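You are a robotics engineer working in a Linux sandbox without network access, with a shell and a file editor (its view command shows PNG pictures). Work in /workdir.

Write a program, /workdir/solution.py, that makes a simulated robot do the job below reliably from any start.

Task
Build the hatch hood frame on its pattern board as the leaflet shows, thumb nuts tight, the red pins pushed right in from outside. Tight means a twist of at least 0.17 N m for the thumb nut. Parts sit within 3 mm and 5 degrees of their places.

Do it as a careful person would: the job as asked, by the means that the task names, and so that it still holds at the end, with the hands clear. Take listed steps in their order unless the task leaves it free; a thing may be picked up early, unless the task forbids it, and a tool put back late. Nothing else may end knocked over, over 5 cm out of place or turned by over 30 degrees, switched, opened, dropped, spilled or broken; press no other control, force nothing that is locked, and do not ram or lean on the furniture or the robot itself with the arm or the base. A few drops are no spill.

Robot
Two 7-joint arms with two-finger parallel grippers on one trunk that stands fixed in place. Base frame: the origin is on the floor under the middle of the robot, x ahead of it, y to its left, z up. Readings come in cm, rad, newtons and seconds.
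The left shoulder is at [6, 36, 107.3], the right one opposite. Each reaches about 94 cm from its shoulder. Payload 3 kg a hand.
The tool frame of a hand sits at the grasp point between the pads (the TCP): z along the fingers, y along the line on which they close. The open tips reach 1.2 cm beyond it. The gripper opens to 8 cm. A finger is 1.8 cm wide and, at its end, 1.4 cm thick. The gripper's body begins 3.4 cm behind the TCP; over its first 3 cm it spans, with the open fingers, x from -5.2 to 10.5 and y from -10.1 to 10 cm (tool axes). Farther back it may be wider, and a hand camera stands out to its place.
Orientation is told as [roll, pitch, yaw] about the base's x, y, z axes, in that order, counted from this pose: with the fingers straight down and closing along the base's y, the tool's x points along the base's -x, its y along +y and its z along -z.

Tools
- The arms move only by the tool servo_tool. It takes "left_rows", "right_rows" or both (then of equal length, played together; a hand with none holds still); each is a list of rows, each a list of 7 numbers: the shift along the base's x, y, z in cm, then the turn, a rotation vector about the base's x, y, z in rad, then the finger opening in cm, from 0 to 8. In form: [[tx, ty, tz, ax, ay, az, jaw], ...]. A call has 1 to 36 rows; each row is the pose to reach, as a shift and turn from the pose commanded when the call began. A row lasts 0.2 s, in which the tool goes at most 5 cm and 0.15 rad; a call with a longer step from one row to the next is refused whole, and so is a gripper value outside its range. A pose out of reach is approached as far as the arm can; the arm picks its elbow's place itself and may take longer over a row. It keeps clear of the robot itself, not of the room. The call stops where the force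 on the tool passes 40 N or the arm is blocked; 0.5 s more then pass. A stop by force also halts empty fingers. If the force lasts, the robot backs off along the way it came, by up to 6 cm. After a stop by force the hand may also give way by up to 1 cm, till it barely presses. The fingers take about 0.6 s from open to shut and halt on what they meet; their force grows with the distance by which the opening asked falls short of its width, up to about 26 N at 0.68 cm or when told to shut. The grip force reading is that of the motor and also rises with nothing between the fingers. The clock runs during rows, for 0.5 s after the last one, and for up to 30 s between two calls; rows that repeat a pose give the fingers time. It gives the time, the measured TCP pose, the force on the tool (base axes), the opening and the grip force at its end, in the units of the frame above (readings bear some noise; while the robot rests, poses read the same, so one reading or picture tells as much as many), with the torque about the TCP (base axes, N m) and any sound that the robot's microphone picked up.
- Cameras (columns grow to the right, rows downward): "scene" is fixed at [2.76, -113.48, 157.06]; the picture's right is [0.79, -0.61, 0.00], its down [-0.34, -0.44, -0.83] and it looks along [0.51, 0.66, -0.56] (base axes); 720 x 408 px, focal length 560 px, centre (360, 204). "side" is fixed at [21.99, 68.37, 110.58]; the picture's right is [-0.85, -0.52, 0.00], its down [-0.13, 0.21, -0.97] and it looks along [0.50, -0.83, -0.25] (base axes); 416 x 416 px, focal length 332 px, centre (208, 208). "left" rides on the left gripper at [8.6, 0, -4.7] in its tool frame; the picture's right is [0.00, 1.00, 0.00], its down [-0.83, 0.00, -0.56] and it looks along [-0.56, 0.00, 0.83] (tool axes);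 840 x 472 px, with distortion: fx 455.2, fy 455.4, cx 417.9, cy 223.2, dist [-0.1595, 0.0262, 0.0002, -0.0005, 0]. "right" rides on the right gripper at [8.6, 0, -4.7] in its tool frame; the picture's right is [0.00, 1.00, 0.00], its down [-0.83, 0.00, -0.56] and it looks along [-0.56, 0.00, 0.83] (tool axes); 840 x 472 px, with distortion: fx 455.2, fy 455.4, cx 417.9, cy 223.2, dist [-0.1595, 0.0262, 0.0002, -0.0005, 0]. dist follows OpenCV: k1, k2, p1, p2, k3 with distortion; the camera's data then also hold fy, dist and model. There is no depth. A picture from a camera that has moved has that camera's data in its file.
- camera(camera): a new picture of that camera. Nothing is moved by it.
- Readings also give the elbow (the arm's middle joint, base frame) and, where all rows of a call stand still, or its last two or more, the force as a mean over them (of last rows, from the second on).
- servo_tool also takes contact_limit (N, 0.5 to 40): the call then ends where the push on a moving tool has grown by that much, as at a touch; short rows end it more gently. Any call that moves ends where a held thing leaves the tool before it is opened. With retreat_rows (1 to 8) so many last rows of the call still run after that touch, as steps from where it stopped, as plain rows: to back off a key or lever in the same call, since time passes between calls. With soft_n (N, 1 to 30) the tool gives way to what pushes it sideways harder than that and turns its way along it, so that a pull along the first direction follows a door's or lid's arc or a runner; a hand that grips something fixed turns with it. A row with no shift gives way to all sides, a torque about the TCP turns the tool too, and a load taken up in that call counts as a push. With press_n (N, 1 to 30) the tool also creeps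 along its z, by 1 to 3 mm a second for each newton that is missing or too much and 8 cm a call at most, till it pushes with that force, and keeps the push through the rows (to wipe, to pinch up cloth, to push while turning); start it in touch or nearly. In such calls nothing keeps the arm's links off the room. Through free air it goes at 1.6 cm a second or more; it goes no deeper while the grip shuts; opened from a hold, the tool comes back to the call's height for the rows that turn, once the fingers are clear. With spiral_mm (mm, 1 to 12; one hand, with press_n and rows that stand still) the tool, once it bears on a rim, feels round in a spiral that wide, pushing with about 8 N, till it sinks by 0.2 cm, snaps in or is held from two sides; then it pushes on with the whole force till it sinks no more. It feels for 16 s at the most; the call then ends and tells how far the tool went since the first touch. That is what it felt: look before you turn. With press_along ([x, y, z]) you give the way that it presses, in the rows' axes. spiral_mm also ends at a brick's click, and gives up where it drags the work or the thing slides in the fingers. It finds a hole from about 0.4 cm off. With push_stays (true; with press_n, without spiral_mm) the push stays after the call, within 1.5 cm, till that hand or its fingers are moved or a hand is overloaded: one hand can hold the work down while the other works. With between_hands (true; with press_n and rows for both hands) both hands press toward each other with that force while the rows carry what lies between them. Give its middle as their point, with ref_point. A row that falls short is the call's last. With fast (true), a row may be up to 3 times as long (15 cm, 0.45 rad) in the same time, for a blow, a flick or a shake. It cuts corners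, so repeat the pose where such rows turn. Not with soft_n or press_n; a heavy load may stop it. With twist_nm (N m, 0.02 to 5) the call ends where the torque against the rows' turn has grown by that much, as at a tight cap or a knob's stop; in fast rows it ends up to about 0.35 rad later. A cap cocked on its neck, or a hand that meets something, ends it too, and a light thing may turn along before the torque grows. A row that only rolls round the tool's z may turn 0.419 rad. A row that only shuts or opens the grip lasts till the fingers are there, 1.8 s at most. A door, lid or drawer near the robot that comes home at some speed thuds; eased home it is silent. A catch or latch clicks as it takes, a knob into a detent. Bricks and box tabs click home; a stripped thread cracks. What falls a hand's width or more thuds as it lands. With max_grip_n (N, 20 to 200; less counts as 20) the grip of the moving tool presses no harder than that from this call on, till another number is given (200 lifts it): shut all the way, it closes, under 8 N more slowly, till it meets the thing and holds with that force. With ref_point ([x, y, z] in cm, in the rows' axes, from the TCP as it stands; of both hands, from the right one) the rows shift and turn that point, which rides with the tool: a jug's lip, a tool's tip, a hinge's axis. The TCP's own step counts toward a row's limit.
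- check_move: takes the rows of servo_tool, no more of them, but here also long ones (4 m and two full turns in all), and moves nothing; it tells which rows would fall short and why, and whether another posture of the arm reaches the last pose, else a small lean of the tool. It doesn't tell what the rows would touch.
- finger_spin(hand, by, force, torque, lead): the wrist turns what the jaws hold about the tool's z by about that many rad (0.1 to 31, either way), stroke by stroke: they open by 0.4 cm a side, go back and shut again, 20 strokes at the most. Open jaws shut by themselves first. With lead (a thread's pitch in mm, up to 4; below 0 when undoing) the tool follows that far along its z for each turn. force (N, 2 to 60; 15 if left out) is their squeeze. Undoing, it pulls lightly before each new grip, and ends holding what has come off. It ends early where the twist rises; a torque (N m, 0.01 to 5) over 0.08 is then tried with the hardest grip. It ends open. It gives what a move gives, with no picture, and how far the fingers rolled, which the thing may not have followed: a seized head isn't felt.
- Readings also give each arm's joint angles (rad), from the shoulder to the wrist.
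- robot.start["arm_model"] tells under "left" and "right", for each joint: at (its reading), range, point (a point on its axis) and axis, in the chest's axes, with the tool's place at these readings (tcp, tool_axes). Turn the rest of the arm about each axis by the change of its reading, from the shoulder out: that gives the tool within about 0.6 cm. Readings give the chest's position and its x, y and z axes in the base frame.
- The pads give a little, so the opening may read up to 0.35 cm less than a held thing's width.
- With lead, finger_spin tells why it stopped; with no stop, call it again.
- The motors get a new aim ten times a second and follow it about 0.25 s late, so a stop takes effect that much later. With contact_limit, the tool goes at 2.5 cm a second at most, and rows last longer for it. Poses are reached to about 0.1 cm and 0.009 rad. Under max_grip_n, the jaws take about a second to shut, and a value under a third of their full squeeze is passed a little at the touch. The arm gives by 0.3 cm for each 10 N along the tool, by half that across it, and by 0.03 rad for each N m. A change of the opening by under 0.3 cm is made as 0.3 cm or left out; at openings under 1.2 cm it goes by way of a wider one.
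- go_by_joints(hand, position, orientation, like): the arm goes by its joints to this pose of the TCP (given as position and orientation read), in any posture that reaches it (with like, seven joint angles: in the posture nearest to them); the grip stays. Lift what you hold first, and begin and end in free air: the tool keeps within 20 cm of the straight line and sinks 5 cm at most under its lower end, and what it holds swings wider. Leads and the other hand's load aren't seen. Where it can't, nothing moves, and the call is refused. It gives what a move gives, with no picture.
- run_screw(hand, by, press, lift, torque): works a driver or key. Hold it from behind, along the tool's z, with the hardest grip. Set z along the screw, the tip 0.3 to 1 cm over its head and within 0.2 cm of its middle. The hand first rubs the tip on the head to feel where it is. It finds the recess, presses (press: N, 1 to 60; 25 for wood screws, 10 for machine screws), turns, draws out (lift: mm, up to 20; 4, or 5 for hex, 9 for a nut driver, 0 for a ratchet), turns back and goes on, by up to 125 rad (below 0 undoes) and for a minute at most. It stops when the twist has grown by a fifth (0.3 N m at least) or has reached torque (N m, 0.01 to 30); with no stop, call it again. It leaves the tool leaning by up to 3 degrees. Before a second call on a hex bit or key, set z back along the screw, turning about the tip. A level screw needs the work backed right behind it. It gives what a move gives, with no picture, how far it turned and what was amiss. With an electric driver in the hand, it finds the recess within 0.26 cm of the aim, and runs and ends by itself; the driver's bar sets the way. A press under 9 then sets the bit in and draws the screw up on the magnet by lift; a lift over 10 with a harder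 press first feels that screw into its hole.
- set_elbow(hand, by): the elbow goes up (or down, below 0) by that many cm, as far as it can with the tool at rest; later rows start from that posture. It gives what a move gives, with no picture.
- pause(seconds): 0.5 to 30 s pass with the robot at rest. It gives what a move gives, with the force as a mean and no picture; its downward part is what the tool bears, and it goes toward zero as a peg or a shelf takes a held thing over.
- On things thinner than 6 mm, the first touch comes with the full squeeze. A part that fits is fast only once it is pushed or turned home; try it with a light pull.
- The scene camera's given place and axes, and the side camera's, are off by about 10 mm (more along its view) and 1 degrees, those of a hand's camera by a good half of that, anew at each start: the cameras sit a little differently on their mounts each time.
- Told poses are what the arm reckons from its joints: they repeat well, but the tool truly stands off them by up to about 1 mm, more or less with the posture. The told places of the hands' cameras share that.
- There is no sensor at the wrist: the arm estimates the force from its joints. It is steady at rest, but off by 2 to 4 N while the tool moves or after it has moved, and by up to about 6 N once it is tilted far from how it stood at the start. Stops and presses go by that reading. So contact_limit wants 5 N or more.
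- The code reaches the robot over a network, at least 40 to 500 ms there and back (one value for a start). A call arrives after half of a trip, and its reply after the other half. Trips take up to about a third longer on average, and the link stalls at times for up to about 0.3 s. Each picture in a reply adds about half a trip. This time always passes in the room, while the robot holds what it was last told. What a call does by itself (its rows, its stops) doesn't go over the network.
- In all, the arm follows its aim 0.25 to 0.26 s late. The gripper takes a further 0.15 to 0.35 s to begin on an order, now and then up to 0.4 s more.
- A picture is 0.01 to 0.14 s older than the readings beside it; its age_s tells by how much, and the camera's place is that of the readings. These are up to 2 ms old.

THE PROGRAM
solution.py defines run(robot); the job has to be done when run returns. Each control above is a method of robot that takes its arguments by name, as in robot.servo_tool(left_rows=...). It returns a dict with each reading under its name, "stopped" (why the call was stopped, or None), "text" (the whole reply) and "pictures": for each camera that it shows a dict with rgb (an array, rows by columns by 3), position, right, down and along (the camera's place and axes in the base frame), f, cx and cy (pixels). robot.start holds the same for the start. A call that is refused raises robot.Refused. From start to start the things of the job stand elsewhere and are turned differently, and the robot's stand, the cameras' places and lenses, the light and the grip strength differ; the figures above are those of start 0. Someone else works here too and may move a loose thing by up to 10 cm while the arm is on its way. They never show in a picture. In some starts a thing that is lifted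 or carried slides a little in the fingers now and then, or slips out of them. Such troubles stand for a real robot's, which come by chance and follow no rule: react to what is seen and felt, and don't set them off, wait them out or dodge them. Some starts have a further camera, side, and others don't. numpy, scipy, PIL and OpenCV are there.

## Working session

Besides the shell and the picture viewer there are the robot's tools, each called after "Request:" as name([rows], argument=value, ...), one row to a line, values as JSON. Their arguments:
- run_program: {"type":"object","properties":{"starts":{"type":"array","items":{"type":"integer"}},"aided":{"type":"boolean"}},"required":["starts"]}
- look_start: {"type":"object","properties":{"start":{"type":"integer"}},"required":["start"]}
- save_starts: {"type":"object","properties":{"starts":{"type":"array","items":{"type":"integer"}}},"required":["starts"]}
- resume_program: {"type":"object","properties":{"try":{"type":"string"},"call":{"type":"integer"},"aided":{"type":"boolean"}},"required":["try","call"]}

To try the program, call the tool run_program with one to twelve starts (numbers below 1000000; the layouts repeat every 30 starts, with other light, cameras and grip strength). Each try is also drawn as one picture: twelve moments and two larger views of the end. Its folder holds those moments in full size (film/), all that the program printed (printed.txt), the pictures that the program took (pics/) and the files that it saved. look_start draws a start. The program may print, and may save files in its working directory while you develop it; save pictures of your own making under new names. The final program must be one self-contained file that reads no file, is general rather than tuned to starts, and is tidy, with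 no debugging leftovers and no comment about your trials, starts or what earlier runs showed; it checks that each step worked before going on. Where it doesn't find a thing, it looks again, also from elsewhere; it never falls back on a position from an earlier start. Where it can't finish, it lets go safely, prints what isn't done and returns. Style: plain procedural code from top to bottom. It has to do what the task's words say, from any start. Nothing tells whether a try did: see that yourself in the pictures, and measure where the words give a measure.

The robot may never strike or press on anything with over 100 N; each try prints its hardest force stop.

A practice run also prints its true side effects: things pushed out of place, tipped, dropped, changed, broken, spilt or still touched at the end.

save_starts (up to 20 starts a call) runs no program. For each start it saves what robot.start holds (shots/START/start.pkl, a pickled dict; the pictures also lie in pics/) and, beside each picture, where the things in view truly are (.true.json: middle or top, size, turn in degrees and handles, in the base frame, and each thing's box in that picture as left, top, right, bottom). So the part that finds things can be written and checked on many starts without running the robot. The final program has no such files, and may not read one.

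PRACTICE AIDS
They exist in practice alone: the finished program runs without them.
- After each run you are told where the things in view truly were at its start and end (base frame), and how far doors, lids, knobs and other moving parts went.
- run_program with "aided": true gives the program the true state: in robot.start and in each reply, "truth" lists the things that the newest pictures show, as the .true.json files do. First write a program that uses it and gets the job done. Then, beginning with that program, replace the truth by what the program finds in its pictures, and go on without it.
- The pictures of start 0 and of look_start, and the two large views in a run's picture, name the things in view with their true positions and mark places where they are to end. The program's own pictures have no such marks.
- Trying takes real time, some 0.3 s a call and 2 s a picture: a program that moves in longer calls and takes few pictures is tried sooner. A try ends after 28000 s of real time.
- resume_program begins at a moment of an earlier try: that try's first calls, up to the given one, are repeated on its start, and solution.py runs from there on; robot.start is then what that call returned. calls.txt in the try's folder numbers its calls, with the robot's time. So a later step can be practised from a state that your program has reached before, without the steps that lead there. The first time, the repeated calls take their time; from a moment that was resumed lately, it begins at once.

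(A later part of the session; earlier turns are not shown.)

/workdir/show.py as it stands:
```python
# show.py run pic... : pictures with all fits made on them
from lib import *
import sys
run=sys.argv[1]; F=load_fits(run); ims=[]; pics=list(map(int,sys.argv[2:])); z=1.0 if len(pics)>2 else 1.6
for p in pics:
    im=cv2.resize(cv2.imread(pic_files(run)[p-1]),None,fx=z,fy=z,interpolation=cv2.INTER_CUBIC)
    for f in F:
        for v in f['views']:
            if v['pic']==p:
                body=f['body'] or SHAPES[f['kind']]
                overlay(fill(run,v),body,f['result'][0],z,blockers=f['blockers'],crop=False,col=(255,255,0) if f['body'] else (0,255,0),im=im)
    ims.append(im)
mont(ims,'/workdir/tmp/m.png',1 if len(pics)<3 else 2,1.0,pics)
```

Request:
run_program(starts=[0,1,2,4,5,6], aided=true)

```text
start 0: the program crashed; ended at 530 s after 230 calls; force stops 0; side effects: none; picture: runs/015_start0/film.png
truly, at the start (base frame, cm): teak pad middle [69.3, 5.0, 75.0], turned -88.0 degrees; teak pad middle [78.8, 11.1, 75.0], turned -88.0 degrees; deck mount middle [67.9, -53.5, 75.6], turned -71.0 degrees; quick pin middle [58.7, -18.3, 74.7], turned -167.0 degrees; deck mount middle [71.6, -59.9, 75.6], turned 94.0 degrees; quick pin middle [56.6, -27.7, 74.7], turned 175.0 degrees; deck mount middle [91.3, -58.2, 75.6], turned -77.0 degrees; quick pin middle [57.3, -34.6, 74.7], turned -150.0 degrees; deck mount middle [57.7, -55.2, 75.6], turned 150.0 degrees; quick pin middle [57.2, -44.8, 74.7], turned -167.0 degrees; hood bow middle [74.0, 27.1, 83.6], turned 0.0 degrees; hood bow middle [74.0, 19.9, 83.6], turned 0.0 degrees; roof batten middle [75.5, -36.5, 74.5], turned -93.0 degrees; roof batten middle [74.6, -41.3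, 74.5], turned -88.0 degrees; roof batten middle [74.2, -47.2, 74.5], turned -93.0 degrees; thumb nut middle [56.2, 12.9, 75.0], turned -107.0 degrees
truly, at the end (base frame, cm): teak pad middle [75.8, -29.1, 76.2], turned -90.0 degrees; teak pad middle [78.8, 11.1, 75.0], turned -88.0 degrees; deck mount middle [67.9, -53.5, 75.6], turned -71.0 degrees; quick pin middle [58.7, -18.3, 74.7], turned -167.0 degrees; deck mount middle [71.6, -59.9, 75.6], turned 94.0 degrees; quick pin middle [56.6, -27.7, 74.7], turned 175.0 degrees; deck mount middle [91.3, -58.2, 75.6], turned -77.0 degrees; quick pin middle [57.3, -34.6, 74.7], turned -150.0 degrees; deck mount middle [57.7, -55.2, 75.6], turned 150.0 degrees; quick pin middle [57.2, -44.8, 74.7], turned -167.0 degrees; hood bow middle [74.0, 27.1, 83.6], turned 0.0 degrees; hood bow middle [74.0, 19.9, 83.6], turned 0.0 degrees; roof batten middle [75.5, -36.5, 74.5], turned -93.0 degrees; roof batten middle [74.6, -41.3, 74.5], turned -88.0 degrees; roof batten middle [74.2, -47.2, 74.5], turned -93.0 degrees; thumb nut middle [56.2, 12.9, 75.0], turned -107.0 degrees
the pad did not go in: trying again
the pad does not sit right: trying again
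Traceback (most recent call last):
  File "solution.py", line 1500, in build
    check_built(part, hand, pose)
    ~~~~~~~~~~~^^^^^^^^^^^^^^^^^^
  File "solution.py", line 1464, in check_built
    raise Trouble(f"the {kind} does not sit right")
<run_path>.Trouble: the pad does not sit right

During handling of the above exception, another exception occurred:

Traceback (most recent call last):
  File "solution.py", line 1581, in run
    try: dev_run(rec)
         ~~~~~~~^^^^^
  File "solution.py", line 1586, in dev_run
    real_run(robot)
    ~~~~~~~~^^^^^^^
  File "solution.py", line 1522, in real_run
    build(*step)
    ~~~~~^^^^^^^
  File "solution.py", line 1509, in build
    find_again(part)
    ~~~~~~~~~~^^^^^^
  File "solution.py", line 1178, in find_again
    raise Trouble(f"a {kind} was lost")
<run_path>.Trouble: a pad was lost

start 1: the program did not end by itself; ended at 112 s after 56 calls; force stops 0; side effects: none; picture: runs/015_start1/film.png
truly, at the start (base frame, cm): teak pad middle [71.4, 10.4, 75.0], turned -88.0 degrees; teak pad middle [74.7, 18.7, 75.0], turned 92.0 degrees; deck mount middle [69.4, -48.3, 75.6], turned -68.0 degrees; quick pin middle [55.3, -16.5, 74.7], turned -173.0 degrees; deck mount middle [65.2, -54.6, 75.6], turned -95.0 degrees; quick pin middle [59.4, -18.1, 74.7], turned 179.0 degrees; deck mount middle [89.7, -48.8, 75.6], turned 113.0 degrees; quick pin middle [56.6, -28.7, 74.7], turned -169.0 degrees; deck mount middle [76.0, -55.5, 75.6], turned -99.0 degrees; quick pin middle [60.2, -38.8, 74.7], turned -169.0 degrees; hood bow middle [74.0, 32.1, 83.6], turned 0.0 degrees; hood bow middle [74.0, 24.9, 83.6], turned 0.0 degrees; roof batten middle [76.0, -32.4, 74.5], turned -90.0 degrees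; roof batten middle [77.9, -37.8, 74.5], turned -97.0 degrees; roof batten middle [76.0, -42.8, 74.5], turned -90.0 degrees; thumb nut middle [54.8, 18.6, 75.0], turned 3.0 degrees
truly, at the end (base frame, cm): teak pad middle [71.4, 10.4, 75.0], turned -88.0 degrees; teak pad middle [74.7, 18.7, 75.0], turned 92.0 degrees; deck mount middle [69.4, -48.3, 75.6], turned -68.0 degrees; quick pin middle [55.3, -16.5, 74.7], turned -173.0 degrees; deck mount middle [65.2, -54.6, 75.6], turned -95.0 degrees; quick pin middle [59.4, -18.1, 74.7], turned 179.0 degrees; deck mount middle [89.7, -48.8, 75.6], turned 113.0 degrees; quick pin middle [56.6, -28.7, 74.7], turned -169.0 degrees; deck mount middle [76.0, -55.5, 75.6], turned -99.0 degrees; quick pin middle [60.2, -38.8, 74.7], turned -169.0 degrees; hood bow middle [74.0, 32.1, 83.6], turned 0.0 degrees; hood bow middle [74.0, 24.9, 83.6], turned 0.0 degrees; roof batten middle [76.0, -32.4, 74.5], turned -90.0 degrees; roof batten middle [77.9, -37.8, 74.5], turned -97.0 degrees; roof batten middle [76.0, -42.8, 74.5], turned -90.0 degrees; thumb nut middle [54.8, 18.6, 75.0], turned 3.0 degrees

start 2: the program crashed; ended at 310 s after 127 calls; force stops 0; side effects: hood mount3 is still touched; picture: runs/015_start2/film.png
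truly, at the start (base frame, cm): teak pad middle [72.9, 9.6, 75.0], turned -90.0 degrees; teak pad middle [78.1, 18.4, 75.0], turned -93.0 degrees; deck mount middle [57.7, -53.6, 75.6], turned -70.0 degrees; quick pin middle [58.7, -11.1, 74.7], turned 178.0 degrees; deck mount middle [93.7, -48.3, 75.6], turned -3.0 degrees; quick pin middle [57.0, -22.7, 74.7], turned 173.0 degrees; deck mount middle [69.2, -51.8, 75.6], turned -125.0 degrees; quick pin middle [55.6, -32.3, 74.7], turned -179.0 degrees; deck mount middle [83.6, -51.5, 75.6], turned -172.0 degrees; quick pin middle [59.1, -45.2, 74.7], turned 174.0 degrees; hood bow middle [74.0, 32.1, 83.6], turned 0.0 degrees; hood bow middle [74.0, 24.9, 83.6], turned 0.0 degrees; roof batten middle [73.2, -32.4, 74.5], turned -85.0 degrees; roof batten middle [77.5, -37.9, 74.5], turned -88.0 degrees; roof batten middle [77.5, -43.3, 74.5], turned -88.0 degrees; thumb nut middle [60.3, 18.8, 75.0], turned 28.0 degrees
truly, at the end (base frame, cm): teak pad middle [75.9, -24.0, 76.2], turned -90.0 degrees; teak pad middle [75.7, 1.9, 76.2], turned -90.0 degrees; deck mount middle [57.7, -53.6, 75.6], turned -70.0 degrees; quick pin middle [58.7, -11.1, 74.7], turned 178.0 degrees; deck mount middle [93.7, -48.3, 75.6], turned -3.0 degrees; quick pin middle [57.0, -22.7, 74.7], turned 173.0 degrees; deck mount middle [69.2, -51.8, 75.6], turned -125.0 degrees; quick pin middle [55.6, -32.3, 74.7], turned -179.0 degrees; deck mount middle [83.5, -51.5, 77.8], turned -172.0 degrees; quick pin middle [59.1, -45.2, 74.7], turned 174.0 degrees; hood bow middle [74.0, 32.1, 83.6], turned 0.0 degrees; hood bow middle [74.0, 24.9, 83.6], turned 0.0 degrees; roof batten middle [73.2, -32.4, 74.5], turned -85.0 degrees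; roof batten middle [77.5, -37.9, 74.5], turned -88.0 degrees; roof batten middle [77.5, -43.3, 74.5], turned -88.0 degrees; thumb nut middle [60.3, 18.8, 75.0], turned 28.0 degrees
the mount has slipped: trying again
Traceback (most recent call last):
  File "solution.py", line 1495, in build
    fit_in(part, hand, grip, goal)
    ~~~~~~^^^^^^^^^^^^^^^^^^^^^^^^
  File "solution.py", line 1331, in fit_in
    measure_held(part, hand, grip, False)
    ~~~~~~~~~~~~^^^^^^^^^^^^^^^^^^^^^^^^^
  File "solution.py", line 1296, in measure_held
    raise Trouble(f"the {kind} has slipped")
<run_path>.Trouble: the mount has slipped

During handling of the above exception, another exception occurred:

Traceback (most recent call last):
  File "solution.py", line 1581, in run
    try: dev_run(rec)
         ~~~~~~~^^^^^
  File "solution.py", line 1586, in dev_run
    real_run(robot)
    ~~~~~~~~^^^^^^^
  File "solution.py", line 1522, in real_run
    build(*step)
    ~~~~~^^^^^^^
  File "solution.py", line 1508, in build
    release(hand, grip)
    ~~~~~~~^^^^^^^^^^^^
  File "solution.py", line 1477, in release
    put_down(part, hand, grip, part["taken_from"])
    ~~~~~~~~^^^^^^^^^^^^^^^^^^^^^^^^^^^^^^^^^^^^^^
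  File "solution.py", line 1276, in put_down
    travel(hand, shifted(target, 2.3 * Z))
    ~~~~~~^^^^^^^^^^^^^^^^^^^^^^^^^^^^^^^^
  File "solution.py", line 733, in travel
    raise Trouble(f"the {hand} hand did not get through ({stopped})")
<run_path>.Trouble: the right hand did not get through (None)

start 4: the program crashed; ended at 1972 s after 857 calls; force stops 0; side effects: none; picture: runs/015_start4/film.png
truly, at the start (base frame, cm): teak pad middle [72.7, 10.6, 75.0], turned -83.0 degrees; teak pad middle [74.0, 18.0, 75.0], turned -90.0 degrees; deck mount middle [62.7, -49.3, 75.6], turned -82.0 degrees; quick pin middle [56.9, -15.4, 74.7], turned 168.0 degrees; deck mount middle [66.4, -55.8, 75.6], turned -112.0 degrees; quick pin middle [58.4, -22.5, 74.7], turned -174.0 degrees; deck mount middle [73.4, -49.1, 75.6], turned -78.0 degrees; quick pin middle [59.9, -31.9, 74.7], turned -174.0 degrees; deck mount middle [90.3, -50.0, 75.6], turned 128.0 degrees; quick pin middle [55.6, -42.1, 74.7], turned 173.0 degrees; hood bow middle [74.0, 32.1, 83.6], turned 0.0 degrees; hood bow middle [74.0, 24.9, 83.6], turned 0.0 degrees; roof batten middle [75.3, -32.4, 74.5], turned -84.0 degrees; roof batten middle [72.9, -38.5, 74.5], turned -87.0 degrees; roof batten middle [75.4, -43.6, 74.5], turned -91.0 degrees; thumb nut middle [55.3, 7.6, 75.0], turned 99.0 degrees
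truly, at the end (base frame, cm): teak pad middle [75.8, -24.0, 76.2], turned -90.0 degrees; teak pad middle [75.8, 2.0, 76.2], turned -90.0 degrees; deck mount middle [84.2, 2.0, 78.0], turned -90.0 degrees; quick pin middle [86.7, 3.0, 78.5], turned 176.0 degrees; deck mount middle [67.3, 2.0, 78.0], turned 90.0 degrees; quick pin middle [86.9, -25.0, 78.5], turned -172.0 degrees; deck mount middle [84.4, -23.9, 78.0], turned -90.0 degrees; quick pin middle [57.2, -28.8, 74.7], turned 45.0 degrees; deck mount middle [67.3, -23.9, 78.0], turned 89.0 degrees; quick pin middle [57.4, -6.8, 74.7], turned 89.0 degrees; hood bow middle [86.8, -11.0, 85.7], turned -90.0 degrees; hood bow middle [64.8, -10.9, 85.7], turned -90.0 degrees; roof batten middle [75.3, -32.4, 74.5], turned -84.0 degrees; roof batten middle [72.9, -38.5, 74.5], turned -87.0 degrees; roof batten middle [75.4, -43.6, 74.5], turned -91.0 degrees; thumb nut middle [70.0, 2.0, 77.9], turned 62.0 degrees
there is no free way for the left hand: trying again
the pin did not go in: trying again
Traceback (most recent call last):
  File "solution.py", line 1581, in run
    try: dev_run(rec)
         ~~~~~~~^^^^^
  File "solution.py", line 1586, in dev_run
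    real_run(robot)
    ~~~~~~~~^^^^^^^
  File "solution.py", line 1522, in real_run
    build(*step)
    ~~~~~^^^^^^^
  File "solution.py", line 1486, in build
    hand, grip, goal, part, relay = choose(kind, goals)
                                    ~~~~~~^^^^^^^^^^^^^
  File "solution.py", line 1445, in choose
    raise Trouble(f"no {kind} can be brought to its place")
<run_path>.Trouble: no pin can be brought to its place

start 5: the program crashed; ended at 861 s after 437 calls; force stops 0; side effects: none; picture: runs/015_start5/film.png
truly, at the start (base frame, cm): teak pad middle [74.0, 11.2, 75.0], turned -90.0 degrees; teak pad middle [79.4, 17.8, 75.0], turned 89.0 degrees; deck mount middle [67.8, -47.9, 75.6], turned -94.0 degrees; quick pin middle [58.5, -16.1, 74.7], turned -176.0 degrees; deck mount middle [63.0, -56.0, 75.6], turned -95.0 degrees; quick pin middle [58.6, -24.8, 74.7], turned 173.0 degrees; deck mount middle [79.3, -51.1, 75.6], turned -83.0 degrees; quick pin middle [55.0, -30.1, 74.7], turned 178.0 degrees; deck mount middle [54.7, -48.0, 75.6], turned 162.0 degrees; quick pin middle [59.5, -39.9, 74.7], turned 159.0 degrees; hood bow middle [74.0, 32.1, 83.6], turned 0.0 degrees; hood bow middle [74.0, 24.9, 83.6], turned 0.0 degrees; roof batten middle [75.7, -31.6, 74.5], turned -92.0 degrees; roof batten middle [76.1, -38.3, 74.5], turned -94.0 degrees; roof batten middle [75.6, -43.5, 74.5], turned -90.0 degrees; thumb nut middle [56.6, 7.2, 75.0], turned -118.0 degrees
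truly, at the end (base frame, cm): teak pad middle [75.8, -24.0, 76.2], turned -90.0 degrees; teak pad middle [75.8, 2.0, 76.2], turned 90.0 degrees; deck mount middle [67.2, -24.0, 78.0], turned 90.0 degrees; quick pin middle [58.5, -16.1, 74.7], turned -176.0 degrees; deck mount middle [67.3, 2.0, 78.0], turned 90.0 degrees; quick pin middle [58.6, -24.8, 74.7], turned 173.0 degrees; deck mount middle [84.4, -24.0, 78.0], turned -90.0 degrees; quick pin middle [55.0, -30.1, 74.7], turned 178.0 degrees; deck mount middle [84.2, 2.1, 78.0], turned -90.0 degrees; quick pin middle [59.5, -39.9, 74.7], turned 159.0 degrees; hood bow middle [74.0, 32.1, 83.6], turned 0.0 degrees; hood bow middle [74.0, 24.9, 83.6], turned 0.0 degrees; roof batten middle [75.7, -31.6, 74.5], turned -92.0 degrees; roof batten middle [76.1, -38.3, 74.5], turned -94.0 degrees; roof batten middle [75.6, -43.5, 74.5], turned -90.0 degrees; thumb nut middle [56.6, 7.2, 75.0], turned -118.0 degrees
the right hand did not get through (stopped in row 19 (right hand): the held thing left the tool; the commanded pose is now the measured one): trying again
Traceback (most recent call last):
  File "solution.py", line 1495, in build
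    fit_in(part, hand, grip, goal)
    ~~~~~~^^^^^^^^^^^^^^^^^^^^^^^^
  File "solution.py", line 1319, in fit_in
    travel(hand, within_reach(hand, shifted(hover, 1.5 * Z) @ inv(part["in_hand"])))
    ~~~~~~^^^^^^^^^^^^^^^^^^^^^^^^^^^^^^^^^^^^^^^^^^^^^^^^^^^^^^^^^^^^^^^^^^^^^^^^^^
  File "solution.py", line 733, in travel
    raise Trouble(f"the {hand} hand did not get through ({stopped})")
<run_path>.Trouble: the right hand did not get through (stopped in row 19 (right hand): the held thing left the tool; the commanded pose is now the measured one)

During handling of the above exception, another exception occurred:

Traceback (most recent call last):
  File "solution.py", line 1581, in run
    try: dev_run(rec)
         ~~~~~~~^^^^^
  File "solution.py", line 1586, in dev_run
    real_run(robot)
    ~~~~~~~~^^^^^^^
  File "solution.py", line 1522, in real_run
    build(*step)
    ~~~~~^^^^^^^
  File "solution.py", line 1509, in build
    find_again(part)
    ~~~~~~~~~~^^^^^^
  File "solution.py", line 1178, in find_again
    raise Trouble(f"a {kind} was lost")
<run_path>.Trouble: a nut was lost

start 6: the program crashed; ended at 1595 s after 766 calls; force stops 1, the hardest at 40 N; side effects: none; picture: runs/015_start6/film.png
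truly, at the start (base frame, cm): teak pad middle [70.3, 9.9, 75.0], turned -90.0 degrees; teak pad middle [76.5, 18.6, 75.0], turned -85.0 degrees; deck mount middle [66.9, -53.1, 75.6], turned 159.0 degrees; quick pin middle [58.4, -16.5, 74.7], turned 178.0 degrees; deck mount middle [57.6, -53.3, 75.6], turned 9.0 degrees; quick pin middle [54.4, -16.8, 74.7], turned -179.0 degrees; deck mount middle [77.3, -51.6, 75.6], turned -108.0 degrees; quick pin middle [57.8, -27.1, 74.7], turned 153.0 degrees; deck mount middle [90.8, -50.0, 75.6], turned 93.0 degrees; quick pin middle [58.2, -36.7, 74.7], turned -164.0 degrees; hood bow middle [74.0, 32.1, 83.6], turned 0.0 degrees; hood bow middle [74.0, 24.9, 83.6], turned 0.0 degrees; roof batten middle [76.0, -32.4, 74.5], turned -90.0 degrees; roof batten middle [74.5, -38.8, 74.5], turned 89.0 degrees; roof batten middle [70.7, -45.8, 74.5], turned -91.0 degrees; thumb nut middle [58.7, 16.0, 75.0], turned 161.0 degrees
truly, at the end (base frame, cm): teak pad middle [75.9, -24.0, 76.2], turned -90.0 degrees; teak pad middle [75.7, 2.0, 76.2], turned -90.0 degrees; deck mount middle [84.2, 2.0, 78.0], turned -90.0 degrees; quick pin middle [58.4, -16.5, 74.7], turned 178.0 degrees; deck mount middle [84.4, -24.0, 78.0], turned -90.0 degrees; quick pin middle [54.4, -16.8, 74.7], turned -179.0 degrees; deck mount middle [67.3, 2.0, 78.0], turned 90.0 degrees; quick pin middle [57.8, -27.1, 74.7], turned 153.0 degrees; deck mount middle [67.4, -24.0, 78.0], turned 90.0 degrees; quick pin middle [86.8, 3.1, 78.5], turned -6.0 degrees; hood bow middle [86.8, -11.0, 85.7], turned -90.0 degrees; hood bow middle [64.8, -11.0, 85.7], turned -90.0 degrees; roof batten middle [76.0, -32.4, 74.5], turned -90.0 degrees; roof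 batten middle [74.5, -38.8, 74.5], turned 89.0 degrees; roof batten middle [70.7, -45.8, 74.5], turned -91.0 degrees; thumb nut middle [70.0, 2.0, 77.9], turned 125.0 degrees
the nut is not where it was: trying again
there is no free way for the right hand: trying again
there is no free way for the right hand: trying again
there is no free way for the right hand: trying again
there is no free way for the right hand: trying again
there is no free way for the right hand: trying again
there is no free way for the right hand: trying again
there is no free way for the right hand: trying again
there is no free way for the right hand: trying again
there is no free way for the right hand: trying again
Traceback (most recent call last):
  File "solution.py", line 1581, in run
    try: dev_run(rec)
         ~~~~~~~^^^^^
  File "solution.py", line 1586, in dev_run
    real_run(robot)
    ~~~~~~~~^^^^^^^
  File "solution.py", line 1522, in real_run
    build(*step)
    ~~~~~^^^^^^^
  File "solution.py", line 1510, in build
    raise Trouble(f"the {kind} could not be fitted")
<run_path>.Trouble: the pin could not be fitted
```

```bash
cd /workdir; ls -la --time-style=full-iso runs/015_start1 | cut -c30-; tail -3 runs/015_start1/calls.txt; cat runs/015_start1/printed.txt; cut -c1-200 runs/015_start1/notes.txt | tail; echo; cut -c1-200 runs/015_start0/notes.txt | grep -v '!!' | head -50
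```

```text
4096 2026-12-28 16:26:32.020936485 +0000 .
4096 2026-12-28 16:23:57.124930824 +0000 ..
1069 1970-01-01 00:00:00.000000000 +0000 calls.txt
4096 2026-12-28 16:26:31.484936466 +0000 film
1862 1970-01-01 00:00:00.000000000 +0000 film.png
 103 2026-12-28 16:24:59.564933106 +0000 notes.txt
4096 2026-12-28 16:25:37.305595384 +0000 pics
   0 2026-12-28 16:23:35.618900167 +0000 printed.txt
9390 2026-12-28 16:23:35.245865979 +0000 solution.py
54 109.4 s camera
55 111.3 s servo_tool
56 111.5 s camera
  30     70 p13 calibrate 0.574
  34     78 p15 rack 0.403 [73.878 28.142 73.941  0.     0.     0.006]

  32     67 p13 calibrate 0.69
  36     75 p15 rack 0.478 [74.078 23.361 74.134  0.     0.    -0.002]
  58    113 p25 STATE s0
  58    113 p25 =====plan pad 0 -1 right fit [-0.119  0.     1.555  3.142  0.2    3.142] from [69.301  4.962 74.131  0.03 ] to [ 75.819 -29.075  75.332   0.      0.     -0.002] False
  60    147 p26 measure pad 0.753 192 [-0.088  0.185  0.108  0.     0.    -0.001] near 0.75 far 0.75 colour 1.00
  62    151 p26 feel False [0. 0. 0.] [ 0.1  2.1 -0.1]
  63    153 p26 shut 3.54 26.5 [-0.2  0.7 -0.7]
  66    162 p27 anchor right 0.805 48 [ 0.008 -0.     0.015] [ 0. -0. -0.]
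  66    162 p27 measure pad 0.752 69 [-0.068  0.025 -0.    -0.005  0.007  0.001] near 0.75 far 0.75 colour 1.00
  66    162 p27 align [ 0.068 -0.025 -1.5  ] [ 0.005 -0.007 -0.001]
  68    164 p28 anchor right 0.832 46 [ 0.019 -0.     0.04 ] [ 0. -0. -0.]
  68    164 p28 measure pad 0.733 68 [-0.037 -0.02  -0.004  0.     0.003  0.001] near 0.73 far 0.73 colour 1.00
  68    164 p28 align [0.037 0.02  0.004] [-0.    -0.003 -0.001]
  69    166 p28 feel True [ 0.05  -0.021  3.275] [ 0.6  0.  -1.6]
  70    167 p28 feel True [0.02  0.009 3.265] [ 0.9  0.  -0.6]
  71    169 p28 feel True [ 0.06  -0.001  3.265] [ 1.2 -0.7 -0.9]
  72    170 p28 feel True [ 0.06  -0.001  3.265] [ 1.3 -0.1 -0.5]
  73    170 p29 anchor right 0.852 74 [ 0.003 -0.18   0.103] [-0.002  0.002  0.002]
  73    170 p29 measure pad 0.7 72 [ 0.03   0.206 -0.077  0.013 -0.002 -0.003] near 0.70 far 0.39 colour 1.00
  73    170 p29 seated [-0.051 -0.188 -3.037] [-0.015 -0.002  0.   ]
  75    172 p30 anchor right 0.835 80 [-0.033 -0.409  0.147] [-0.003  0.003  0.002]
  75    172 p30 measure pad 0.696 70 [ 0.017  0.207 -0.087  0.011  0.    -0.   ] near 0.70 far 0.38 colour 1.00
  75    172 p30 align [-0.068 -0.396  0.084] [-0.026 -0.002  0.001]
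  77    174 p31 anchor right 0.49 79 [-0.03  -0.407  0.157] [ 0. -0. -0.]
  77    174 p31 measure pad 0.693 70 [ 0.025 -0.    -0.002 -0.008 -0.     0.002] near 0.69 far 0.73 colour 1.00
  77    174 p31 align [-0.025  0.     0.002] [ 0.008  0.    -0.002]
  78    176 p31 feel True [0.043 0.023 3.132] [-0.2 -1.5  0. ]
  79    177 p31 feel True [0.013 0.033 3.122] [ 0.5 -1.7  1.2]
  80    179 p31 feel True [0.003 0.013 3.122] [-0.3 -1.6  0.5]
  81    180 p31 feel True [0.033 0.033 3.122] [-0.6 -1.7  0.1]
  82    198 p31 spiral time_s: 197.5
left_position: [42.03, 41.41, 107.12]
left_orientation: [0.002, 0.005, 0.0]
left_wrist_force: [-0.8, 0.6, 0.5]
left_mean force: [-0.57, 0.85, 0.56]
left_ft_torque: [-0.04, -0.19, -0.02]
left_finger_gap: 8.0
left_grasp_force: 0.0
left_joint angles: [0.115, -0.586, -0.243, 2.62, -0.152, 
  83    198 p32 anchor right 0.472 84 [-0.052 -0.419  0.101] [-0.001  0.001  0.   ]
  83    198 p32 measure pad 0.72 68 [-0.001  0.051  0.226  0.006  0.009  0.001] near 0.52 far 0.72 colour 1.00
  83    198 p32 seated [ 0.121  0.288 -3.037] [ 0.004 -0.003  0.003]
  85    199 p33 anchor right 0.475 82 [-0.052 -0.416  0.095] [-0.  0.  0.]
  85    199 p33 measure pad 0.711 68 [ 0.007  0.023  0.022  0.    -0.002  0.002] near 0.71 far 0.71 colour 1.00
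  85    199 p33 align [0.271 0.302 0.422] [ 0.011 -0.004 -0.005]
  87    201 p34 anchor right 0.486 80 [-0.056 -0.417  0.085] [-0.  0.  0.]
  87    201 p34 measure pad 0.727 68 [-0.053  0.022  0.028 -0.001  0.006  0.006] near 0.73 far 0.73 colour 1.00
  87    201 p34 align [ 0.052 -0.022 -0.028] [ 0.001 -0.006 -0.006]
  89    203 p35 anchor right 0.493 78 [-0.052 -0.414  0.086] [-0.  0.  0.]
  89    203 p35 measure pad 0.72 68 [ 0.045 -0.061 -0.001  0.005  0.001 -0.002] near 0.72 far 0.73 colour 1.00
```

```bash
cd /workdir && export OMP_NUM_THREADS=1 OPENBLAS_NUM_THREADS=1; free -m; cat /sys/fs/cgroup/memory.max /sys/fs/cgroup/memory.events 2>/dev/null; python show.py 015_start0 26 27 28 30
```

```text
               total        used        free      shared  buff/cache   available
Mem:            3984         303        3742          13         126        3681
Swap:              0           0           0
```

View /workdir/tmp/m.png

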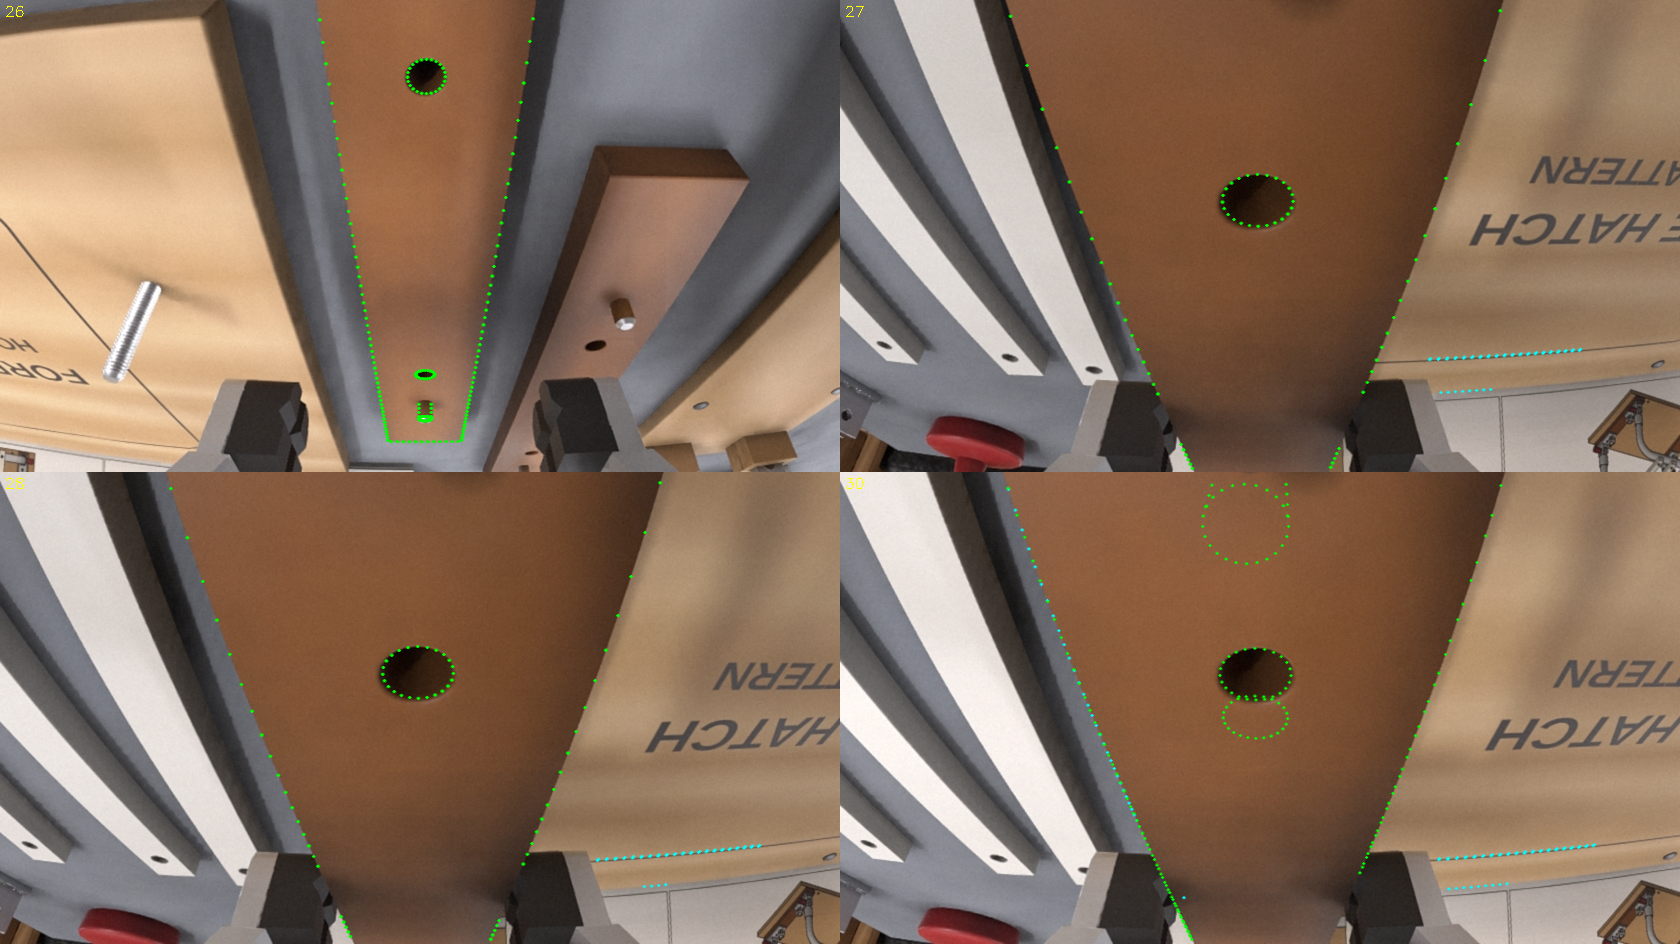

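```bash
cd /workdir && cut -c1-200 runs/015_start2/notes.txt | grep -v '!! servo_tool stopped in row [0-9]* (right hand): the force' | tail -22; echo; cut -c1-260 runs/015_start5/notes.txt | tail -12
```

```text
 103    255 p39 STATE s2
 103    255 p39 =====plan mount 1 1 right watched [ 4.77   0.     2.382  3.142 -0.8   -0.   ] from [ 83.224 -48.841  73.954  -1.418] to [81.453  2.061 76.396  0.     0.     0.007] False
 106    264 p40 measure mount 0.693 283 [-0.034 -0.053  0.053  0.     0.    -0.01 ] near 0.69 far 0.69 colour 1.00
 108    268 p40 feel False [0. 0. 0.] [ 1.9  2.5 -0.1]
 109    270 p40 shut 1.93 45.3 [-2.   0.1  1.8]
 118    289 p42 anchor left 0.649 700 [ 0.121 -0.143 -0.025] [ 0.002  0.002 -0.   ]
 118    289 p42 anchor left 0.664 700 [ 0.138 -0.173 -0.049] [ 0.002  0.001 -0.   ]
 118    289 p42 measure mount 0.686 324 [ 0.046  0.089 -0.052 -0.002 -0.    -0.003] near 0.69 far 0.68 colour 1.00
 118    289 p42 align [-0.046 -0.09  -1.448] [0.002 0.    0.003]
 120    291 p43 anchor left 0.651 658 [ 0.146 -0.185 -0.057] [ 0.001  0.002 -0.   ]
 120    291 p43 measure mount 0.731 136 [-0.015 -0.028 -0.031 -0.002 -0.003  0.004] near 0.73 far 0.73 colour 1.00
 120    291 p43 align [0.015 0.029 0.031] [ 0.002  0.003 -0.004]
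 121    294 p43 feel True [-0.107  0.096  1.782] [ 0.4 -1.1 -0.1]
 122    295 p43 feel True [-0.097 -0.034  1.552] [ 0.7 -0.1  0.7]
 123    297 p43 feel True [-0.017  0.136  0.932] [2.4 0.2 3. ]
 124    299 p43 feel False [0.073 0.056 0.762] [ 2.   1.2 11.4]
 125    299 p44 anchor left 0.589 474 [ 0.128 -0.223 -0.088] [0.001 0.    0.001]
 125    299 p44 measure mount 0.208 102 [-0.051 -0.036  0.108 -0.     0.021  0.006] near 0.21 far 0.21 colour 0.50
 125    299 p44 TROUBLE the mount has slipped
 125    299 p44 truth [57.7, -53.6, 75.6]/-70.0 [93.7, -48.3, 75.6]/-3.0 [69.2, -51.8, 75.6]/-125.0 [84.2, 2.1, 79.2]/-89.0
 125    299 p44 STATE t298
 127    310 p44 STATE crash

 405    802 p71 found nut 0.166 [ 76.101 -17.385  73.869   0.      0.      0.   ]
 405    802 p71 found nut 0.025 [ 86.825 -37.95   73.898   0.      0.      0.   ]
 405    802 p71 found nut 0.018 [ 86.912 -31.729  73.901   0.      0.      0.   ]
 405    802 p71 found nut 0.0 [101.01  -14.138  75.086   0.      0.      0.   ]
 437    861 p86 found nut 0.574 [56.576  7.252 73.877  0.     0.     0.   ]
 437    861 p86 found nut 0.488 [61.013 -8.145 73.849  0.     0.     0.   ]
 437    861 p86 found nut 0.153 [ 91.02  -18.003  73.887   0.      0.      0.   ]
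 437    861 p86 found nut 0.143 [ 50.658 -35.035  73.896   0.      0.      0.   ]
 437    861 p86 found nut 0.126 [56.304  7.465 75.067  0.     0.     0.   ]
 437    861 p86 found nut 0.095 [ 51.452 -35.299  75.094   0.      0.      0.   ]
 437    861 p86 found nut 0.085 [85.807  1.833 75.095  0.     0.     0.   ]
 437    861 p86 STATE crash
```

```bash
cd /workdir && sed -n '/plan bow 1/,$p' runs/015_start4/notes.txt | grep -v 'the force on the tool changed\|anchor' | cut -c1-190
```

```text
 644   1460 p92 =====plan bow 1 0 left watched [ 0.     0.    15.     3.142  0.     1.571] from [74.016 32.086 74.906  1.561] to [57.421  3.147 73.994  0.     0.    -0.008] True
 648   1482 p93 measure bow 0.593 225 [ 0.127  0.264 -0.019  0.     0.     0.001] near 0.59 far 0.59 colour 1.00
 650   1486 p93 feel False [0. 0. 0.] [-0.5  0.8  0.1]
 651   1488 p93 shut 2.14 37.9 [-0.9  1.3 -0.1]
 654   1502 p93 feel True [0.019 0.003 0.286] [1.6 1.2 2.7]
 657   1505 p94 measure bow 0.58 215 [-0.003  0.02  -0.007 -0.     0.    -0.004] near 0.58 far 0.58 colour 1.00
 657   1505 p94 =====plan bow 1 0 right watched [ 0.    -2.75  15.    -2.742  0.    -1.571] from [57.438  3.2   74.073 -0.011] to [ 86.779 -11.104  76.894   0.      0.     -0.005] False
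 661   1520 p95 measure bow 0.499 334 [-0.193 -0.284 -0.017  0.     0.     0.001] near 0.50 far 0.50 colour 1.00
 663   1524 p95 feel False [0. 0. 0.] [1.4 1.  1. ]
 664   1526 p95 shut 2.16 37.9 [ 1.6  0.5 -1. ]
 671   1542 p97 measure bow 0.572 1056 [ 0.017 -0.199 -0.015 -0.004  0.007  0.002] near 0.57 far 0.57 colour 1.00
 671   1542 p97 align [-0.015  0.199 -1.485] [ 0.004 -0.007 -0.002]
 673   1544 p98 measure bow 0.554 611 [ 0.039 -0.031 -0.021  0.002 -0.004 -0.001] near 0.55 far 0.55 colour 1.00
 673   1544 p98 align [-0.039  0.031  0.021] [-0.002  0.004  0.001]
 675   1546 p99 measure bow 0.574 608 [-0.037  0.077  0.026  0.006  0.001 -0.002] near 0.57 far 0.57 colour 1.00
 675   1546 p99 align [ 0.036 -0.077 -0.026] [-0.006 -0.001  0.002]
 677   1548 p100 measure bow 0.568 606 [ 0.007  0.019  0.019  0.003  0.001 -0.002] near 0.57 far 0.57 colour 1.00
 677   1548 p100 align [-0.007 -0.019 -0.019] [-0.003 -0.001  0.002]
 678   1551 p100 feel False [0. 0. 0.] [-0.5 -1.4  5.4]
 679   1551 p101 measure bow 0.576 518 [ 0.044  0.038  0.169  0.002 -0.001  0.001] near 0.58 far 0.58 colour 1.00
 679   1551 p101 seated [-0.051 -0.056 -0.02 ] [-0.006  0.     0.001]
 687   1566 p104 measure bow 0.613 1216 [-0.023 -0.044  0.032 -0.003 -0.004  0.001] near 0.61 far 0.62 colour 1.00
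 687   1566 p104 built bow True [-0.028 -0.011 -0.052] [-0.003  0.004 -0.   ]
 687   1566 p104 truth [86.8, -11.0, 85.7]/-90.0 [74.0, 24.9, 83.6]/0.0
 687   1566 p104 STATE s11
 687   1566 p104 =====plan bow -1 0 left watched [ 0.     0.    15.     3.142  0.     1.571] from [73.942 24.887 74.906  1.561] to [ 64.864 -10.878  76.894   0.      0.     -0.008] False
 689   1573 p105 measure bow 0.601 221 [ 0.131  0.081 -0.031  0.     0.     0.002] near 0.60 far 0.60 colour 1.00
 691   1577 p105 feel False [0. 0. 0.] [-0.3 -0.4  0.7]
 692   1579 p105 shut 2.14 38.0 [-1.5  0.8  0.4]
 698   1598 p107 measure bow 0.527 683 [-0.214 -0.178  0.001 -0.006  0.014  0.004] near 0.53 far 0.53 colour 1.00
 698   1598 p107 align [ 0.215  0.176 -1.501] [ 0.006 -0.014 -0.004]
 700   1601 p108 measure bow 0.522 397 [-0.01   0.029 -0.005  0.003  0.001 -0.003] near 0.52 far 0.54 colour 1.00
 700   1601 p108 align [ 0.01  -0.029  0.005] [-0.003 -0.001  0.003]
 702   1603 p109 measure bow 0.505 396 [ 0.002  0.028  0.006  0.002  0.    -0.003] near 0.51 far 0.52 colour 1.00
 702   1603 p109 align [-0.002 -0.028 -0.006] [-0.002 -0.     0.003]
 703   1606 p109 feel False [ 0.014 -0.016  0.267] [-1.4  0.3  5.6]
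 704   1606 p110 measure bow 0.575 300 [-0.026 -0.005  0.046 -0.002  0.002 -0.001] near 0.58 far 0.58 colour 1.00
 704   1606 p110 seated [ 0.082 -0.022 -0.163] [-0.001 -0.007 -0.   ]
 712   1624 p113 measure bow 0.526 962 [-0.01   0.018 -0.065  0.002 -0.003 -0.001] near 0.53 far 0.53 colour 1.00
 712   1624 p113 built bow True [ 0.092 -0.04  -0.098] [-0.003 -0.004  0.   ]
 712   1624 p113 truth [86.8, -11.0, 85.7]/-90.0 [64.8, -10.9, 85.7]/-90.0
 712   1624 p113 STATE s12
 712   1624 p113 =====plan pin 1 1 right shift [-1.75   0.     0.58   3.142  0.     3.142] from [ 55.608 -42.02   74.752   1.455] to [57.338 -6.853 74.734  0.     0.    -0.008] True
 715   1641 p114 measure pin 0.636 164 [0.039 0.094 0.008 0.    0.    0.004] near 0.64 far 0.64 colour 1.00
 717   1645 p114 feel False [0. 0. 0.] [0.  0.  0.8]
 718   1647 p114 shut 1.39 37.5 [ 0.3 -0.2  1.5]
 721   1658 p114 feel False [0. 0. 0.] [ 0.8 -0.4  4.3]
 724   1662 p115 measure pin 0.51 163 [ 0.217  0.01   0.051  0.     0.    -0.028] near 0.51 far 0.51 colour 1.00
 724   1662 p115 =====plan pin 1 1 right shift [-0.09  -0.     0.58  -3.142  0.    -1.571] from [ 59.907 -31.878  74.757   1.675] to [ 57.156 -28.852  74.734   0.      0.     -0.794] True
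 727   1676 p116 measure pin 0.608 174 [-0.059  0.107  0.018  0.     0.     0.024] near 0.61 far 0.61 colour 1.00
 729   1680 p116 feel False [0. 0. 0.] [-0.4 -0.1  1.3]
 730   1682 p116 shut 5.02 38.1 [-0.3  0.   1. ]
 733   1694 p116 feel False [0. 0. 0.] [-0.5  0.2  5.9]
 736   1698 p117 measure pin 0.567 178 [-0.071  0.22   0.058  0.     0.    -0.004] near 0.57 far 0.56 colour 1.00
 736   1698 p117 =====plan pin 1 1 right shift [-0.09  -0.119  0.735 -3.142  0.2   -1.571] from [ 56.818 -15.356  74.726  -1.771] to [57.421  3.147 74.734  0.     0.    -1.579] True
 738   1704 p118 measure pin 0.556 187 [ 0.084  0.061  0.033  0.     0.    -0.003] near 0.56 far 0.56 colour 1.00
 740   1708 p118 feel False [0. 0. 0.] [ 1.8 -0.9  0. ]
 741   1710 p118 shut 4.99 37.8 [1.8 0.  0.1]
 744   1717 p118 feel False [0.058 0.082 0.261] [-0.4  0.5  6.3]
 747   1721 p119 measure pin 0.578 186 [-0.011 -0.092  0.006  0.     0.     0.003] near 0.58 far 0.58 colour 1.00
 747   1721 p119 =====plan pin 1 1 left fit [-2.038  0.     0.865  3.142 -0.5   -0.   ] from [57.389  3.243 74.801 -1.583] to [86.86   2.792 78.594  0.5    0.    -1.582] False
 752   1734 p120 measure pin 0.576 164 [ 0.029  0.115 -0.003  0.     0.     0.012] near 0.58 far 0.58 colour 1.00
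 754   1738 p120 feel False [0. 0. 0.] [ 0.  -1.  -0.9]
 755   1740 p120 shut 1.39 38.0 [-2.7 -0.3 -1.3]
 759   1750 p121 measure pin 0.639 135 [ 0.111  0.156 -0.107  0.006 -0.006 -0.006] near 0.64 far 0.64 colour 1.00
 759   1750 p121 align [-0.187  0.113 -1.481] [ 0.002 -0.     0.008]
 761   1753 p122 measure pin 0.556 148 [ 0.002  0.004 -0.027 -0.001 -0.004  0.017] near 0.56 far 0.57 colour 1.00
 761   1753 p122 align [-0.017  0.002  0.022] [ 0.012 -0.    -0.013]
 762   1756 p122 feel False [0. 0. 0.] [1.1 3.  2.1]
 763   1758 p122 feel False [0.057 0.95  0.005] [-5.8 12.6  0.5]
 765   1759 p123 measure pin 0.474 96 [ 0.089  0.023 -0.042  0.001 -0.01  -0.016] near 0.47 far 0.49 colour 1.00
 765   1759 p123 seated [-0.11  -0.066  0.05 ] [ 0.008 -0.     0.004]
 768   1764 p124 measure pin 0.542 129 [-0.038  0.001  0.011  0.    -0.     0.011] near 0.54 far 0.57 colour 1.00
 768   1764 p124 built pin True [ 0.004 -0.039 -0.01 ] [ 0.013 -0.    -0.005]
 768   1764 p124 truth [86.8, 3.0, 78.5]/174.0 [58.4, -22.5, 74.7]/-174.0 [57.2, -28.8, 74.7]/45.0 [57.4, -6.8, 74.7]/89.0
 768   1764 p124 STATE s13
 768   1764 p124 =====plan pin 1 -1 right shift [-0.09  -0.119  0.735 -3.142  0.2   -1.571] from [ 58.235 -22.5    74.745  -1.457] to [57.421  3.147 74.734  0.     0.    -1.579] True
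 771   1774 p125 measure pin 0.536 188 [ 0.028  0.096  0.027  0.     0.    -0.006] near 0.54 far 0.54 colour 1.00
 773   1778 p125 feel False [0. 0. 0.] [1.5 1.4 0.4]
 774   1780 p125 shut 4.99 37.7 [0.8 1.4 0.1]
 777   1788 p125 feel False [0.018 0.062 0.261] [1.1 0.7 4.6]
 780   1791 p126 measure pin 0.592 186 [-0.039 -0.093  0.005  0.     0.     0.002] near 0.59 far 0.59 colour 1.00
 780   1791 p126 =====plan pin 1 -1 right fit [-1.984  0.     0.836  3.142 -0.4   -0.   ] from [57.349  3.25  74.8   -1.572] to [ 86.699 -25.001  78.594  -0.4     0.      1.561] False
 782   1799 p127 measure pin 0.603 172 [ 0.058 -0.02  -0.009  0.     0.     0.011] near 0.60 far 0.60 colour 1.00
 784   1803 p127 feel False [0. 0. 0.] [ 0.4 -0.7  0.9]
 785   1805 p127 shut 1.39 37.9 [0.8 0.2 0.7]
 790   1824 p128 measure pin 0.532 145 [-0.235  0.134 -0.171  0.    -0.005  0.011] near 0.53 far 0.53 colour 1.00
 790   1824 p128 align [ 0.059  0.234 -1.291] [ 0.    -0.    -0.012]
 792   1827 p129 measure pin 0.51 143 [ 0.013  0.055 -0.006  0.006  0.005 -0.003] near 0.51 far 0.51 colour 1.00
 792   1827 p129 align [ 0.049 -0.014  0.027] [ 0.003 -0.     0.005]
 793   1830 p129 feel False [0. 0. 0.] [ 0.4 -4.4  0.1]
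 794   1832 p129 feel False [ 0.02  -0.889 -0.056] [ -2.7 -10.7   0. ]
 796   1833 p130 measure pin 0.525 41 [ 0.221 -0.043 -0.442 -0.001  0.103  0.003] near 0.35 far 0.52 colour 0.00
 796   1833 p130 seated [-0.206 -0.115  0.489] [ 0.106 -0.001  0.048]
 798   1836 p131 measure pin 0.554 123 [-0.359 -0.022  0.465 -0.    -0.1   -0.017] near 0.18 far 0.55 colour 1.00
 798   1836 p131 align [ 0.024 -0.671 -0.022] [ 0.001 -0.     0.018]
 800   1838 p132 measure pin 0.503 143 [ 0.01   0.017 -0.03   0.007 -0.001  0.013] near 0.50 far 0.50 colour 1.00
 800   1838 p132 align [ 0.004 -0.01   0.034] [ 0.004 -0.    -0.012]
 801   1841 p132 feel False [0. 0. 0.] [ 0.4 -5.2  0.6]
 802   1843 p132 feel False [ 0.024 -0.869 -0.008] [ -3.5 -11.   -0.2]
 804   1844 p133 measure pin 0.588 49 [ 0.292 -0.089  0.238 -0.002  0.098  0.002] near 0.33 far 0.59 colour 0.00
 804   1844 p133 seated [-0.037 -0.216 -0.193] [ 0.104 -0.001  0.031]
 806   1847 p134 measure pin 0.543 125 [-0.394  0.025 -0.214  0.    -0.102 -0.015] near 0.27 far 0.54 colour 1.00
 806   1847 p134 align [-0.036 -0.577 -0.027] [-0.001  0.    -0.002]
 808   1849 p135 measure pin 0.473 146 [ 0.006  0.062 -0.026  0.006 -0.002  0.004] near 0.47 far 0.48 colour 1.00
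 808   1849 p135 align [ 0.047 -0.006  0.048] [ 0.    -0.    -0.004]
 810   1851 p136 measure pin 0.493 143 [-0.032 -0.009  0.001  0.004  0.006  0.002] near 0.49 far 0.49 colour 1.00
 810   1851 p136 align [-0.008  0.032 -0.004] [ 0.006 -0.    -0.   ]
 811   1855 p136 feel False [0. 0. 0.] [-0.6 -3.8 -0.1]
 812   1856 p136 feel False [ 0.024 -0.881 -0.023] [ -3.1 -10.9   0.1]
 814   1858 p137 measure pin 0.539 52 [ 0.314 -0.07   0.3   -0.002  0.093  0.006] near 0.34 far 0.54 colour 0.00
 814   1858 p137 seated [-0.011 -0.229 -0.268] [ 0.102 -0.001  0.037]
 816   1860 p138 measure pin 0.535 123 [-0.376  0.025 -0.32  -0.    -0.094 -0.014] near 0.25 far 0.53 colour 1.00
 816   1860 p138 align [-0.063 -0.614 -0.049] [ 0.003 -0.     0.009]
 818   1863 p139 measure pin 0.495 147 [-0.015  0.051 -0.02   0.007  0.002  0.009] near 0.50 far 0.50 colour 1.00
 818   1863 p139 align [0.039 0.014 0.038] [ 0.005 -0.    -0.007]
 819   1866 p139 feel False [0. 0. 0.] [ 0.1 -4.1 -0.7]
 820   1868 p139 feel False [ 0.005 -0.885 -0.011] [ -2.5 -10.9   0.1]
 822   1869 p140 measure pin 0.597 54 [ 0.293 -0.107  0.233 -0.002  0.097  0.004] near 0.33 far 0.60 colour 1.00
 822   1869 p140 seated [ 0.    -0.209 -0.209] [ 0.095 -0.001  0.031]
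 824   1872 p141 measure pin 0.523 125 [-0.341  0.049 -0.246 -0.002 -0.096 -0.015] near 0.25 far 0.52 colour 1.00
 824   1872 p141 TROUBLE the pin did not go in
 824   1872 p141 truth [86.7, 3.0, 78.5]/176.0 [86.8, -27.2, 78.6]/179.0 [57.2, -28.8, 74.7]/45.0 [57.4, -6.8, 74.7]/89.0
 824   1872 p141 STATE t1871
 828   1892 p141 feel False [0. 0. 0.] [-0.7 -0.9  2.2]
 835   1914 p143 found pin 0.519 [57.171  3.213 74.75   0.     0.    -1.551]
 835   1914 p143 =====plan pin 1 -1 right fit [-1.927  0.     0.792  3.142 -0.3   -0.   ] from [57.171  3.213 74.75  -1.551] to [ 86.699 -25.001  78.594  -0.4     0.      1.561] False
 840   1931 p144 measure pin 0.62 181 [ 0.08  -0.145  0.     0.     0.    -0.015] near 0.62 far 0.62 colour 1.00
 842   1935 p144 feel False [0. 0. 0.] [-0.7 -0.2  0. ]
 843   1937 p144 shut 1.39 37.6 [-0.3 -0.1 -0.4]
 848   1958 p145 measure pin 0.532 140 [-0.12   0.156  0.001  0.002  0.003  0.   ] near 0.53 far 0.53 colour 1.00
 848   1958 p145 align [ 0.146  0.118 -1.44 ] [ 0.002 -0.     0.001]
 850   1960 p146 measure pin 0.513 129 [ 0.015 -0.005 -0.025  0.002 -0.003 -0.007] near 0.51 far 0.51 colour 1.00
 850   1960 p146 align [-0.014 -0.015  0.021] [-0.005  0.     0.005]
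 851   1964 p146 feel False [0. 0. 0.] [-0.7 -5.   1. ]
 852   1966 p146 feel False [ 0.044 -0.881 -0.017] [ -2.3 -11.8   0.4]
 854   1967 p147 measure pin 0.299 39 [ 0.024 -0.016 -0.007 -0.001  0.007 -0.006] near 0.30 far 0.31 colour 0.00
 854   1967 p147 seated [-0.095  0.065  0.052] [ 0.007 -0.     0.019]
 857   1971 p148 measure pin 0.395 92 [ 0.021 -0.044 -0.022 -0.    -0.    -0.005] near 0.39 far 0.43 colour 1.00
 857   1971 p148 built pin True [-0.05  -0.019  0.004] [ 0.004 -0.     0.023]
 857   1971 p148 truth [86.7, 3.0, 78.5]/176.0 [86.9, -25.0, 78.5]/-172.0 [57.2, -28.8, 74.7]/45.0 [57.4, -6.8, 74.7]/89.0
 857   1971 p148 STATE s14
 857   1971 p148 STATE crash
```

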